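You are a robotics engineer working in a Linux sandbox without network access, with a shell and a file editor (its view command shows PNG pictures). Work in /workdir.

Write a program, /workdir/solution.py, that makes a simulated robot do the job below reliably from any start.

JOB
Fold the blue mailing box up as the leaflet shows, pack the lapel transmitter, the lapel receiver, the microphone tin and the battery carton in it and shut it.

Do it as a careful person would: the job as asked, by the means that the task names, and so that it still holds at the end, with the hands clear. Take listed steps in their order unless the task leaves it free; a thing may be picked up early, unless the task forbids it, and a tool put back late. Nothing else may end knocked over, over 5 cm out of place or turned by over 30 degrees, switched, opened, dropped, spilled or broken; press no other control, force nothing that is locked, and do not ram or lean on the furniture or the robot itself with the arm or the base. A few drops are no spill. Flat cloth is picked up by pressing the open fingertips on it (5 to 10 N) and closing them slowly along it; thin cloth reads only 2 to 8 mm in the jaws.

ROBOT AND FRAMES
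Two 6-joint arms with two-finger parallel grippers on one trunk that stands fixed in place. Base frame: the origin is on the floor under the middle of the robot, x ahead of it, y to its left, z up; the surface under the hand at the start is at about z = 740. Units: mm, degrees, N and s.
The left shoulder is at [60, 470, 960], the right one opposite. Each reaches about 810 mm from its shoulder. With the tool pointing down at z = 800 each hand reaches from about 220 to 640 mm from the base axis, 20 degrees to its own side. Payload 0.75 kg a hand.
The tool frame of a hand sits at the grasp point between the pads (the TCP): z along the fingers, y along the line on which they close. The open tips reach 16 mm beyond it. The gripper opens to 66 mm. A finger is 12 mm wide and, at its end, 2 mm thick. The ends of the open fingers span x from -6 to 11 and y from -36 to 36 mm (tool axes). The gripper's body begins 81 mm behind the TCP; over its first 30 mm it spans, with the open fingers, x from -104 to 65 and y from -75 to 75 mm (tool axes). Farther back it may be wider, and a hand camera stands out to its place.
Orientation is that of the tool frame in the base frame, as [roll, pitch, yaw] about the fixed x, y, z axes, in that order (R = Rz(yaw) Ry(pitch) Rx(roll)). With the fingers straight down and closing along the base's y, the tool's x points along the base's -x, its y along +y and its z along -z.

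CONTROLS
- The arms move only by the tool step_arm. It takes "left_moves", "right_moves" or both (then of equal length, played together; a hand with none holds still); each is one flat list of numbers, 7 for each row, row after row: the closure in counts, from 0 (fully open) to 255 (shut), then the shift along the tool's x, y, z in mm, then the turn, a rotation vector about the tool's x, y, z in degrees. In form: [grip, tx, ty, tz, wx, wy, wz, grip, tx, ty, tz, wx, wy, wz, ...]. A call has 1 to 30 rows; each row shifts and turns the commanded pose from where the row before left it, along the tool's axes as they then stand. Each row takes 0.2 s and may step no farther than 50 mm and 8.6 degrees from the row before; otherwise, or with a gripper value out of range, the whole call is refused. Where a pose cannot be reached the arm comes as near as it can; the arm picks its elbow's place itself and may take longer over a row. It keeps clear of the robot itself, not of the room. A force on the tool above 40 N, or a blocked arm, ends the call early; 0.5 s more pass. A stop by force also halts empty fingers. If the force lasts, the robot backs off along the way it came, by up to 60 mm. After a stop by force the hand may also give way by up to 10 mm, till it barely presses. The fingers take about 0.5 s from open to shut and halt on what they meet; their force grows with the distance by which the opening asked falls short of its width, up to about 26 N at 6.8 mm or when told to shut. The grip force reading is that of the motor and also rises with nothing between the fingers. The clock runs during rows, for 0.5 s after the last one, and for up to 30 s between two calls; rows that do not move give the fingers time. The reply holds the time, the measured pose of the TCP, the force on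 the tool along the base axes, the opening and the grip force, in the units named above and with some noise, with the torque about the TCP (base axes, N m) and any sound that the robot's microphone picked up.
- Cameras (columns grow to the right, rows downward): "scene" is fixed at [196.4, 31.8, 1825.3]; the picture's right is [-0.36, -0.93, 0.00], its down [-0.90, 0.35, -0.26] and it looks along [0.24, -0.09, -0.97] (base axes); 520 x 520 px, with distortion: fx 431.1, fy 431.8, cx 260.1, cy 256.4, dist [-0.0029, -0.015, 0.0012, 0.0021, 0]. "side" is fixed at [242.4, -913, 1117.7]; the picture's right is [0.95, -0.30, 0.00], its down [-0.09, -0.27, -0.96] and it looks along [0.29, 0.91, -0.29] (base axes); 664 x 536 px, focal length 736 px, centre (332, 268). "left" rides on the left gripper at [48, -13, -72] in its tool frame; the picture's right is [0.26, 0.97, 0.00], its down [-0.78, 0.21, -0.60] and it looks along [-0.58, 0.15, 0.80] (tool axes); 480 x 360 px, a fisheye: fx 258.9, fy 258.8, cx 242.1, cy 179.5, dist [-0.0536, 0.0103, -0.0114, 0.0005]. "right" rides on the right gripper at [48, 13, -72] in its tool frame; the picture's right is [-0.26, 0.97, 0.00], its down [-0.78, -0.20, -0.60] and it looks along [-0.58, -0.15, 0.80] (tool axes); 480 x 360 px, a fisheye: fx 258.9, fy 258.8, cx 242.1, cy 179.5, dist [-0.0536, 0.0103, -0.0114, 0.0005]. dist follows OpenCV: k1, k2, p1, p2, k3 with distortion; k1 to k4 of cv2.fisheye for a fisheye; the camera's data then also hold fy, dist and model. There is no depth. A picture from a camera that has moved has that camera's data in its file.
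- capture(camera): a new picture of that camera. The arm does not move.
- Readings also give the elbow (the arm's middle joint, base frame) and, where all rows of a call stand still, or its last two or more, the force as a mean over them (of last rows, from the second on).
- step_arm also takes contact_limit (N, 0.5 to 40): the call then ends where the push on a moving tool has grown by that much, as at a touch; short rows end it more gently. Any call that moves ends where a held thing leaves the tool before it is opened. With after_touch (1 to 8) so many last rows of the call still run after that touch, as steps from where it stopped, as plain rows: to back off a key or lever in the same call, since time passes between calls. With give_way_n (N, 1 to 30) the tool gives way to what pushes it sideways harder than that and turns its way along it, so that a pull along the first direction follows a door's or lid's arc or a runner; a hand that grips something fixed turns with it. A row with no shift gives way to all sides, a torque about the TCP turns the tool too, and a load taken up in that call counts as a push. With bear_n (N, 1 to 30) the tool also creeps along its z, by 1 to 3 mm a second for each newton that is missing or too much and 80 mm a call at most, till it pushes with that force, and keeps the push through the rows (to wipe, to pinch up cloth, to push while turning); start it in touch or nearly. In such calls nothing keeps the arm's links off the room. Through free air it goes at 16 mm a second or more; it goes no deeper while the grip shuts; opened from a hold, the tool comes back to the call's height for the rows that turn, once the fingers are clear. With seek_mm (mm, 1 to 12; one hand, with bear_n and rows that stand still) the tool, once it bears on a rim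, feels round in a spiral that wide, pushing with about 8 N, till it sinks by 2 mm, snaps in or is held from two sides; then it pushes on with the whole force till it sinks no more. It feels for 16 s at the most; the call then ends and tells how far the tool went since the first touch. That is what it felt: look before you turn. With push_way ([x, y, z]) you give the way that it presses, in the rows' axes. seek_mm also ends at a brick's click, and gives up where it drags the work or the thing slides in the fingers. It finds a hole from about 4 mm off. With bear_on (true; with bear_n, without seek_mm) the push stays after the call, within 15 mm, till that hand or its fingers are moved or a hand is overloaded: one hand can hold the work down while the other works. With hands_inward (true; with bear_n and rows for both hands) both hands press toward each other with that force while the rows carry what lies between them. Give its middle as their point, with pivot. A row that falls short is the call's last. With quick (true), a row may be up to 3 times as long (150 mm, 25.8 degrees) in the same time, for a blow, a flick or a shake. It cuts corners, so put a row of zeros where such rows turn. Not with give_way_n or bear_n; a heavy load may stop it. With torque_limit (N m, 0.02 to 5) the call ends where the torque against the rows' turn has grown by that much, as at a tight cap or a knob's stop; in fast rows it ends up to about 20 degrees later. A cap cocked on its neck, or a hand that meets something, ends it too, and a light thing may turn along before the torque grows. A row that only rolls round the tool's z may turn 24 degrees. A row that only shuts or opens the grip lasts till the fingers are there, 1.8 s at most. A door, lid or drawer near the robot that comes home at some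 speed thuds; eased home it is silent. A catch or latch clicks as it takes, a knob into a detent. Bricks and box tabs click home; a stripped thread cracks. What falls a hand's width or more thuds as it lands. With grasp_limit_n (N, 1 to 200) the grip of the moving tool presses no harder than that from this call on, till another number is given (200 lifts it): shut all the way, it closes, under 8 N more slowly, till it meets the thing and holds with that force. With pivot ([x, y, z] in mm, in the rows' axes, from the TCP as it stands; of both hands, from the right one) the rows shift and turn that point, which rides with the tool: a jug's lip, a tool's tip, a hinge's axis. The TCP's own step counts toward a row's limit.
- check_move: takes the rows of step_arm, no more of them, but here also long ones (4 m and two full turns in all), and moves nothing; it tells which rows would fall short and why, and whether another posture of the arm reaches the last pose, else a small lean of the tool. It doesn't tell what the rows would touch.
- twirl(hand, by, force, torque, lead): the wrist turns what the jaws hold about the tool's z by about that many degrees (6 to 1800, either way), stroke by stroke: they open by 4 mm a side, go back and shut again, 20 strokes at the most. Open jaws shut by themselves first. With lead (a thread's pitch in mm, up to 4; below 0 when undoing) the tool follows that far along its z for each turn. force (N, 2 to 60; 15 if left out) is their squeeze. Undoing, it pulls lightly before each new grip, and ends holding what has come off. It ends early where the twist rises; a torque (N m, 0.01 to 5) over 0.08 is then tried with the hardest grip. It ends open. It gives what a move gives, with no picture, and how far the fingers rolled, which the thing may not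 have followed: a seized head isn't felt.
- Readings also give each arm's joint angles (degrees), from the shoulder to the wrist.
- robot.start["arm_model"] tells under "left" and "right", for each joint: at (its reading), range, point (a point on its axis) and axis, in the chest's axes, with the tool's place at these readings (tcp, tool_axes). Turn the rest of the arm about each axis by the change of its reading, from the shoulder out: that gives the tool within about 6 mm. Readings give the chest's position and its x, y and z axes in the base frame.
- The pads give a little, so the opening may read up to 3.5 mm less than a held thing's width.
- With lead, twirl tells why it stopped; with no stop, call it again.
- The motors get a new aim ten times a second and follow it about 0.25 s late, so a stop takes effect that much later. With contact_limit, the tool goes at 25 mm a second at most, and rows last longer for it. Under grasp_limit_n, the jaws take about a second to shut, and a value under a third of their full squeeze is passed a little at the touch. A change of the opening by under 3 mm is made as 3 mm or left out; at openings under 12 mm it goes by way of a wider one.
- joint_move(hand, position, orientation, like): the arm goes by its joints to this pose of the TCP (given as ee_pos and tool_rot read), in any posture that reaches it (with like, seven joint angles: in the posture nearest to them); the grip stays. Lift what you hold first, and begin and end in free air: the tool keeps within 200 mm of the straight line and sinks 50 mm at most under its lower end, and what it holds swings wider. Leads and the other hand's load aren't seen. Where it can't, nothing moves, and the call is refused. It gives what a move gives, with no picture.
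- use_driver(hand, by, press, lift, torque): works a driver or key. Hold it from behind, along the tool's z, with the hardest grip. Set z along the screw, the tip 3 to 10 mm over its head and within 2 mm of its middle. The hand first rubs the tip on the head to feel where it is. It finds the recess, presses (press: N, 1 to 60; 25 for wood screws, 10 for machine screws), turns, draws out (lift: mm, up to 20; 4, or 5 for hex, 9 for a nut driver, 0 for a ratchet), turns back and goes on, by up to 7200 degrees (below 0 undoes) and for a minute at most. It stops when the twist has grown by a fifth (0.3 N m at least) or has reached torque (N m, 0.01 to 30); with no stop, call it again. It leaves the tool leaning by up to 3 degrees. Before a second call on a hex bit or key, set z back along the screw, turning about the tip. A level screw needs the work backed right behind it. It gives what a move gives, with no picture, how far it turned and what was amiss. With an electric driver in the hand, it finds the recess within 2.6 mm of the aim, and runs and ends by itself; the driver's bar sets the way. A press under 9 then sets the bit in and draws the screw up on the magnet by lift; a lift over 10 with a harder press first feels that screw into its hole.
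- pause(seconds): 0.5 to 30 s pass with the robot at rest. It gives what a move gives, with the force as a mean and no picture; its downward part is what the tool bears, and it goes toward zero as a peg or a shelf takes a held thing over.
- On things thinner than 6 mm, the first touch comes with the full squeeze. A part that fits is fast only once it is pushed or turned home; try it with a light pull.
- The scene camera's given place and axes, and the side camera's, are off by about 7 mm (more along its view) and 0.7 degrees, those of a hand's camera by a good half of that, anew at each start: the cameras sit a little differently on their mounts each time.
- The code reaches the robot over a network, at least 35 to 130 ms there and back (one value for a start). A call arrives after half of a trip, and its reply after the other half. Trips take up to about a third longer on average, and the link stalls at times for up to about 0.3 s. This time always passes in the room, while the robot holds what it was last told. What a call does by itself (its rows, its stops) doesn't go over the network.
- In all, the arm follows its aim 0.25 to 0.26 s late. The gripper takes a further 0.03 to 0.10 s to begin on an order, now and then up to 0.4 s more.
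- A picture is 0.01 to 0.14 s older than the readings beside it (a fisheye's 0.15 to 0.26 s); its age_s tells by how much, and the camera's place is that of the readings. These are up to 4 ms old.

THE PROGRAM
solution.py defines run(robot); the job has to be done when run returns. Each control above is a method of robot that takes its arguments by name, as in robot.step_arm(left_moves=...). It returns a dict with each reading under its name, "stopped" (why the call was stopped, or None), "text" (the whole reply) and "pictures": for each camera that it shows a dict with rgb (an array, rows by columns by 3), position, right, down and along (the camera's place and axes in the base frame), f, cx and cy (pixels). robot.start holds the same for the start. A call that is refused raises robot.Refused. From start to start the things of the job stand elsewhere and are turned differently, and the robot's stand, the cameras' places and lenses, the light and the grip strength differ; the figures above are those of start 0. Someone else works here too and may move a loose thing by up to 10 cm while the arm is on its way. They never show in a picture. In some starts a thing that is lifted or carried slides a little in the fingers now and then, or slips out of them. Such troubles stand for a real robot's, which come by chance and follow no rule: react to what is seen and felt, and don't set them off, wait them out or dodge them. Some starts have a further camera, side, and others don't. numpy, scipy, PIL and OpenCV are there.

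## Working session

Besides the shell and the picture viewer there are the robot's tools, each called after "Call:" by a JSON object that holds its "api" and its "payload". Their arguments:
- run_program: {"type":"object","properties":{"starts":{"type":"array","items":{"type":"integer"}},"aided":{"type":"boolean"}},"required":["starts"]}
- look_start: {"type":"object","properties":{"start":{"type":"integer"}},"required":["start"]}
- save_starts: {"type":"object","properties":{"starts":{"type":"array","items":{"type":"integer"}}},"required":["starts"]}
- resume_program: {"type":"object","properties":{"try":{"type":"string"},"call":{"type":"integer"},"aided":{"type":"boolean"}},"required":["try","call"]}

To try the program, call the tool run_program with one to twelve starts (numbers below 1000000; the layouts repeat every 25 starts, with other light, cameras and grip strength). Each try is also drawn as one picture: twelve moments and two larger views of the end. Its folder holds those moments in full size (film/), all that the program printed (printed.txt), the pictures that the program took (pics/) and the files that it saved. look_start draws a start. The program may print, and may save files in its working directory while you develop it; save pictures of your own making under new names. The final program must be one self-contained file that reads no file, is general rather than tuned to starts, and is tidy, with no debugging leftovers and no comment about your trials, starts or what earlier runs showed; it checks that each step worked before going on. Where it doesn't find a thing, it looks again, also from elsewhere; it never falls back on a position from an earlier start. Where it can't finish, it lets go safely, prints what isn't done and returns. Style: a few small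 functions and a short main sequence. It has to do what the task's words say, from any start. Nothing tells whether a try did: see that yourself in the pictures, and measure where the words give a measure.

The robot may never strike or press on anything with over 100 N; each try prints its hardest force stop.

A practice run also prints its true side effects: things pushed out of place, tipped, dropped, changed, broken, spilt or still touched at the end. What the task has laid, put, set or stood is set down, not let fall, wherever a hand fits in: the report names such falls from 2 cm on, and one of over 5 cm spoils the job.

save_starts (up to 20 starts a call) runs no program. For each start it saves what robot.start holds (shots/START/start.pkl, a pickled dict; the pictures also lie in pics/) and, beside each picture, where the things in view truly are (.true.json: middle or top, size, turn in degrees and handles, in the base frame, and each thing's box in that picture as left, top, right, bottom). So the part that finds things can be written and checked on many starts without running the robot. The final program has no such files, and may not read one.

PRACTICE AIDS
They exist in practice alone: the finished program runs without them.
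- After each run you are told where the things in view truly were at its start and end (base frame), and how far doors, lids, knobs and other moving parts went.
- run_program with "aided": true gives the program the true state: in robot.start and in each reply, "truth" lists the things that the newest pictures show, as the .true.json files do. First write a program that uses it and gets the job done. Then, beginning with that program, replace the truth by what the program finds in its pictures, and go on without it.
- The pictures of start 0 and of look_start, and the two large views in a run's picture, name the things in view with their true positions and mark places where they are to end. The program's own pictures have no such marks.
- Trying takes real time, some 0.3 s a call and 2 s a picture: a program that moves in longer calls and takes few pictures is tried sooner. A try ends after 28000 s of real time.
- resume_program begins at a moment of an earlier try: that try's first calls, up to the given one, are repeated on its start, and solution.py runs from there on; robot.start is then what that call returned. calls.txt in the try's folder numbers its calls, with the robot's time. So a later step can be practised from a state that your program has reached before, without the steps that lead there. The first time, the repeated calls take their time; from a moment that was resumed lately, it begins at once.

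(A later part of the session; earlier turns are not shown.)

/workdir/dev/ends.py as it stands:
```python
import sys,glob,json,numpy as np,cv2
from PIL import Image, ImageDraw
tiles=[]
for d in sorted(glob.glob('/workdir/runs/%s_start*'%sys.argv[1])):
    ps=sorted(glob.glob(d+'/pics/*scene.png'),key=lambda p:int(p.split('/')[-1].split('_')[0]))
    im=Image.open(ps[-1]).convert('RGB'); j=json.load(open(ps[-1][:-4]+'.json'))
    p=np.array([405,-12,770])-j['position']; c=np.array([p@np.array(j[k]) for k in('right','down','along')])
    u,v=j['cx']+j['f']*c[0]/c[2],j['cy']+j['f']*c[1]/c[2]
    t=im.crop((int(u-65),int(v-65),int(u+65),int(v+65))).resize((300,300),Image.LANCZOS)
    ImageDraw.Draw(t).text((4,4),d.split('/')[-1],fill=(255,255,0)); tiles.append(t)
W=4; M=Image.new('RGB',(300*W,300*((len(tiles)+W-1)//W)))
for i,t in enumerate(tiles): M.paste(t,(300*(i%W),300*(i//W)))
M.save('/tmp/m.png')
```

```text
truly, at the start (base frame, mm): blue mailing box middle [452.0, -38.0, 741.0], turned 27.0 degrees; lapel transmitter middle [674.0, -376.0, 750.0], turned 16.0 degrees; blue mailing box inside top [451.0, -36.0, 743.0], turned 27.0 degrees; lapel receiver middle [312.0, -278.0, 750.0], turned 162.0 degrees; microphone tin middle [365.0, 353.0, 749.0], turned 36.0 degrees; battery carton middle [714.0, 270.0, 748.0], turned -85.0 degrees; blue mailing box left front ear middle [387.0, -192.0, 741.0], turned to -0.0 degrees (shut 90.0, open 0.0); blue mailing box left side middle [338.0, -97.0, 741.0], turned to 0.0 degrees (shut 90.0, open 0.0); blue mailing box front wall middle [501.0, -134.0, 741.0], turned to -0.0 degrees (shut 90.0, open 0.0); blue mailing box wall top middle [515.0, -161.0, 741.0], turned to -0.0 degrees (shut 90.0, open 0.0); blue mailing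 box inner wall middle [528.0, -187.0, 741.0], turned to -0.0 degrees (shut 90.0, open 0.0); blue mailing box left lid wing middle [249.0, 99.0, 741.0], turned to 0.0 degrees (shut 90.0, open 0.0); blue mailing box left back ear middle [288.0, -1.0, 741.0], turned to 0.0 degrees (shut 90.0, open 0.0); blue mailing box lid middle [355.0, 150.0, 741.0], turned to -0.0 degrees (shut 90.0, open 0.0); blue mailing box back wall middle [402.0, 58.0, 741.0], turned to -0.0 degrees (shut 90.0, open 0.0); blue mailing box lid flap middle [310.0, 237.0, 741.0], turned to 0.0 degrees (shut 90.0, open 0.0)
truly, at the end (base frame, mm): blue mailing box middle [408.0, -16.0, 741.0], turned 1.0 degrees; lapel transmitter middle [445.0, -38.0, 753.0], turned 92.0 degrees; blue mailing box inside top [408.0, -14.0, 743.0], turned 1.0 degrees; lapel receiver middle [360.0, -40.0, 753.0], turned 93.0 degrees; microphone tin middle [446.0, 21.0, 752.0], turned -26.0 degrees; battery carton middle [367.0, 15.0, 751.0], turned -88.0 degrees; blue mailing box left front ear middle [338.0, -96.0, 768.0], turned to 89.6 degrees (shut 90.0, open 0.0); blue mailing box wall top middle [410.0, -94.0, 795.0], turned to 89.6 degrees (shut 90.0, open 0.0); blue mailing box front wall middle [410.0, -98.0, 768.0], turned to 89.5 degrees (shut 90.0, open 0.0); blue mailing box inner wall middle [410.0, -90.0, 768.0], turned to 89.6 degrees (shut 90.0, open 0.0); blue mailing box left back ear middle [334.0, 61.0, 768.0], turned to 89.5 degrees (shut 90.0, open 0.0); blue mailing box lid flap middle [410.0, -86.0, 768.0], turned to 86.0 degrees (shut 90.0, open 0.0)
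truly, parts that move: blue mailing box left front ear turns from 90 (shut) to 0 (open) degrees: -0 at the start, -55.4 to 152.4 on the way, 89.6 at the end; blue mailing box left side turns from 90 (shut) to 0 (open) degrees: 0 at the start, 0 to 153.9 on the way, 89.7 at the end; blue mailing box front wall turns from 90 (shut) to 0 (open) degrees: -0 at the start, -0 to 90.5 on the way, 89.5 at the end; blue mailing box wall top turns from 90 (shut) to 0 (open) degrees: -0 at the start, -0 to 97.2 on the way, 89.6 at the end; blue mailing box inner wall turns from 90 (shut) to 0 (open) degrees: -0 at the start, -0 to 110.4 on the way, 89.6 at the end; blue mailing box left lid wing turns from 90 (shut) to 0 (open) degrees: 0 at the start, 0 to 148.3 on the way, 88.1 at the end; blue mailing box left back ear turns from 90 (shut) to 0 (open) degrees: 0 at the start, -55.3 to 151.5 on the way, 89.5 at the end; blue mailing box lid turns from 90 (shut) to 0 (open) degrees: -0 at the start, -0.5 to 94.7 on the way, 93.8 at the end

start 201: the program ran to its end; ended at 1280 s after 609 calls; force stops 0; side effects: none; picture: runs/143_start201/film.png
truly, at the start (base frame, mm): blue mailing box middle [389.0, -157.0, 741.0], turned -3.0 degrees; lapel transmitter middle [559.0, -528.0, 750.0], turned -101.0 degrees; blue mailing box inside top [389.0, -155.0, 743.0], turned -3.0 degrees; lapel receiver middle [445.0, -467.0, 750.0], turned 23.0 degrees; microphone tin middle [399.0, 285.0, 749.0], turned -160.0 degrees; battery carton middle [274.0, 321.0, 748.0], turned 97.0 degrees; blue mailing box inner wall middle [380.0, -324.0, 741.0], turned to -0.0 degrees (shut 90.0, open 0.0); blue mailing box wall top middle [382.0, -295.0, 741.0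], turned to -0.0 degrees (shut 90.0, open 0.0); blue mailing box front wall middle [383.0, -265.0, 741.0], turned to -0.0 degrees (shut 90.0, open 0.0); blue mailing box right front ear middle [511.0, -271.0, 741.0], turned to -0.0 degrees (shut 90.0, open 0.0); blue mailing box left lid wing middle [284.0, 64.0, 741.0], turned to 0.0 degrees (shut 90.0, open 0.0); blue mailing box left back ear middle [267.0, -42.0, 741.0], turned to 0.0 degrees (shut 90.0, open 0.0); blue mailing box lid middle [401.0, 54.0, 741.0], turned to 0.0 degrees (shut 90.0, open 0.0); blue mailing box back wall middle [395.0, -48.0, 741.0], turned to -0.0 degrees (shut 90.0, open 0.0); blue mailing box right side middle [517.0, -164.0, 741.0], turned to 0.0 degrees (shut 90.0, open 0.0); blue mailing box left front ear middle [256.0, -257.0, 741.0], turned to -0.0 degrees (shut 90.0, open 0.0)
truly, at the end (base frame, mm): blue mailing box middle [401.0, -15.0, 741.0], turned 1.0 degrees; lapel transmitter middle [442.0, -35.0, 753.0], turned -87.0 degrees; blue mailing box inside top [401.0, -13.0, 743.0], turned 1.0 degrees; lapel receiver middle [353.0, -41.0, 753.0], turned 92.0 degrees; microphone tin middle [437.0, 23.0, 752.0], turned 146.0 degrees; battery carton middle [355.0, 13.0, 751.0], turned 92.0 degrees; blue mailing box left front ear middle [331.0, -95.0, 768.0], turned to 89.6 degrees (shut 90.0, open 0.0); blue mailing box wall top middle [403.0, -93.0, 794.0], turned to 92.4 degrees (shut 90.0, open 0.0); blue mailing box front wall middle [403.0, -97.0, 768.0], turned to 89.5 degrees (shut 90.0, open 0.0); blue mailing box inner wall middle [403.0, -90.0, 768.0], turned to 86.8 degrees (shut 90.0, open 0.0); blue mailing box lid flap middle [403.0, -85.0, 768.0], turned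 to 85.7 degrees (shut 90.0, open 0.0); blue mailing box left back ear middle [327.0, 62.0, 768.0], turned to 89.5 degrees (shut 90.0, open 0.0)
truly, parts that move: blue mailing box inner wall turns from 90 (shut) to 0 (open) degrees: -0 at the start, -0 to 99.8 on the way, 86.8 at the end; blue mailing box wall top turns from 90 (shut) to 0 (open) degrees: -0 at the start, -0 to 97.4 on the way, 92.4 at the end; blue mailing box front wall turns from 90 (shut) to 0 (open) degrees: -0 at the start, -0 to 90.5 on the way, 89.5 at the end; blue mailing box right front ear turns from 90 (shut) to 0 (open) degrees: -0 at the start, -68.2 to 149.7 on the way, 89.6 at the end; blue mailing box left lid wing turns from 90 (shut) to 0 (open) degrees: 0 at the start, 0 to 150.4 on the way, 88.1 at the end; blue mailing box left back ear turns from 90 (shut) to 0 (open) degrees: 0 at the start, -56 to 152.7 on the way, 89.5 at the end; blue mailing box lid turns from 90 (shut) to 0 (open) degrees: 0 at the start, -1.6 to 94.1 on the way, 94.1 at the end; blue mailing box back wall turns from 90 (shut) to 0 (open) degrees: -0 at the start, -0.2 to 90.5 on the way, 87.7 at the end
Trying again: a finger has come down on the lapel transmitter.
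Trying again: the battery carton is not in the fingers.
Trying again: the battery carton is not in the fingers.

start 203: the program ran to its end; ended at 1206 s after 566 calls; force stops 0; side effects: none; picture: runs/143_start203/film.png
truly, at the start (base frame, mm): blue mailing box middle [413.0, -109.0, 741.0], turned 7.0 degrees; lapel transmitter middle [642.0, -336.0, 750.0], turned -158.0 degrees; blue mailing box inside top [413.0, -107.0, 743.0], turned 7.0 degrees; lapel receiver middle [407.0, -406.0, 750.0], turned -148.0 degrees; microphone tin middle [526.0, 289.0, 749.0], turned 114.0 degrees; battery carton middle [354.0, 322.0, 748.0], turned 98.0 degrees; blue mailing box front wall middle [426.0, -217.0, 741.0], turned to -0.0 degrees (shut 90.0, open 0.0); blue mailing box wall top middle [430.0, -246.0, 741.0], turned to -0.0 degrees (shut 90.0, open 0.0); blue mailing box left front ear middle [299.0, -231.0, 741.0], turned to -0.0 degrees (shut 90.0, open 0.0); blue mailing box lid middle [388.0, 101.0, 741.0], turned to 0.0 degrees (shut 90.0, open 0.0); blue mailing box left side middle [286.0, -124.0, 741.0], turned to 0.0 degrees (shut 90.0, open 0.0); blue mailing box inner wall middle [433.0, -275.0, 741.0], turned to -0.0 degrees (shut 90.0, open 0.0); blue mailing box left lid wing middle [271.0, 90.0, 741.0], turned to 0.0 degrees (shut 90.0, open 0.0); blue mailing box lid flap middle [377.0, 199.0, 741.0], turned to 0.0 degrees (shut 90.0, open 0.0); blue mailing box back wall middle [401.0, -1.0, 741.0], turned to -0.0 degrees (shut 90.0, open 0.0); blue mailing box left back ear middle [274.0, -17.0, 741.0], turned to 0.0 degrees (shut 90.0, open 0.0)
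truly, at the end (base frame, mm): blue mailing box middle [408.0, -16.0, 741.0], turned 2.0 degrees; lapel transmitter middle [452.0, -37.0, 753.0], turned -89.0 degrees; blue mailing box inside top [408.0, -14.0, 743.0], turned 2.0 degrees; lapel receiver middle [366.0, -42.0, 753.0], turned -88.0 degrees; microphone tin middle [445.0, 20.0, 752.0], turned 52.0 degrees; battery carton middle [360.0, 13.0, 751.0], turned 91.0 degrees; blue mailing box left front ear middle [339.0, -97.0, 768.0], turned to 89.6 degrees (shut 90.0, open 0.0); blue mailing box wall top middle [411.0, -95.0, 795.0], turned to 89.5 degrees (shut 90.0, open 0.0); blue mailing box front wall middle [411.0, -98.0, 768.0], turned to 89.5 degrees (shut 90.0, open 0.0); blue mailing box inner wall middle [411.0, -91.0, 769.0], turned to 89.7 degrees (shut 90.0, open 0.0); blue mailing box lid flap middle [411.0, -86.0, 766.0], turned to 85.1 degrees (shut 90.0, open 0.0); blue mailing box left back ear middle [333.0, 60.0, 768.0], turned to 89.5 degrees (shut 90.0, open 0.0)
truly, parts that move: blue mailing box front wall turns from 90 (shut) to 0 (open) degrees: -0 at the start, -0 to 90.5 on the way, 89.5 at the end; blue mailing box wall top turns from 90 (shut) to 0 (open) degrees: -0 at the start, -0 to 97.9 on the way, 89.5 at the end; blue mailing box left front ear turns from 90 (shut) to 0 (open) degrees: -0 at the start, -53.6 to 151.7 on the way, 89.6 at the end; blue mailing box lid turns from 90 (shut) to 0 (open) degrees: 0 at the start, -0.7 to 94.7 on the way, 94.7 at the end; blue mailing box left side turns from 90 (shut) to 0 (open) degrees: 0 at the start, 0 to 153.3 on the way, 89.9 at the end; blue mailing box inner wall turns from 90 (shut) to 0 (open) degrees: -0 at the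 start, -0 to 110.5 on the way, 89.7 at the end; blue mailing box left lid wing turns from 90 (shut) to 0 (open) degrees: 0 at the start, 0 to 147.9 on the way, 88.1 at the end; blue mailing box lid flap turns from 90 (shut) to 0 (open) degrees: 0 at the start, 0 to 117.3 on the way, 85.1 at the end
```

```bash
cd /workdir; python3 dev/ends.py 143; cmp solution.py dev/final_v3.py && echo same; cmp solution.py runs/143_start203/solution.py && echo same-as-run
```

```text
same
same-as-run
```

View /tmp/m.png

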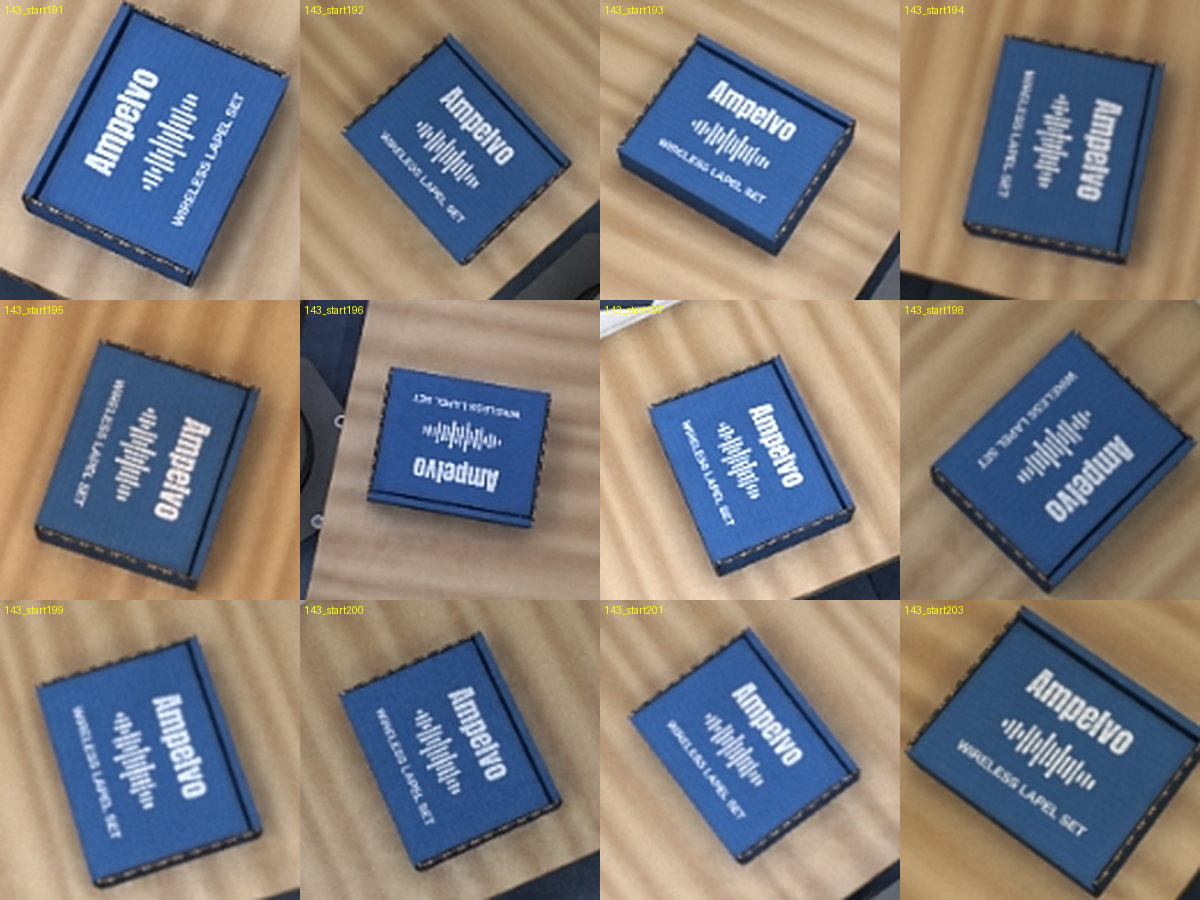

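```bash
cd /workdir; python3 - <<'E'
import ast,re
s=open('solution.py').read(); t=ast.parse(s)
defs=set()
for n in ast.walk(t):
    if isinstance(n,(ast.FunctionDef,ast.ClassDef)): defs.add(n.name)
for n in t.body:
    if isinstance(n,ast.Assign):
        for x in ast.walk(n):
            if isinstance(x,ast.Name) and isinstance(x.ctx,ast.Store): defs.add(x.id)
print('unused:',[d for d in defs if len(re.findall(r'\b%s\b'%re.escape(d),s))<2])
print('imports:',[ast.unparse(n) for n in t.body if isinstance(n,(ast.Import,ast.ImportFrom))])
print('prints:',[l.strip() for l in s.splitlines() if 'print(' in l])
print('suspect:',[l.strip() for l in s.splitlines() if re.search(r'\bopen\(|truth|pickle|TODO|debug|trial',l)])
E
cat runs/14[23]_start*/printed.txt | sort | uniq -c; grep -l "not in the fingers" runs/14[23]_start*/printed.txt | wc -l
```

```text
unused: ['run']
imports: ['import re', 'from contextlib import suppress', 'from itertools import product', 'import cv2', 'import numpy as np', 'from scipy.spatial.transform import Rotation']
prints: ["print('Trying again: %s.' % trouble)", "print('Stopped: %s. Not done: %s.' % (trouble, ', '.join(dict.fromkeys(step[0] for step in steps))))"]
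suspect: []
      1 Trying again: a finger has come down on the lapel transmitter.
      2 Trying again: the battery carton is not in the fingers.
      1 Trying again: the front has not stayed folded.
      1 Trying again: the lapel receiver is not in the fingers.
      2 Trying again: the lapel transmitter is not in the fingers.
      5 Trying again: the microphone tin is not in the fingers.
9
```

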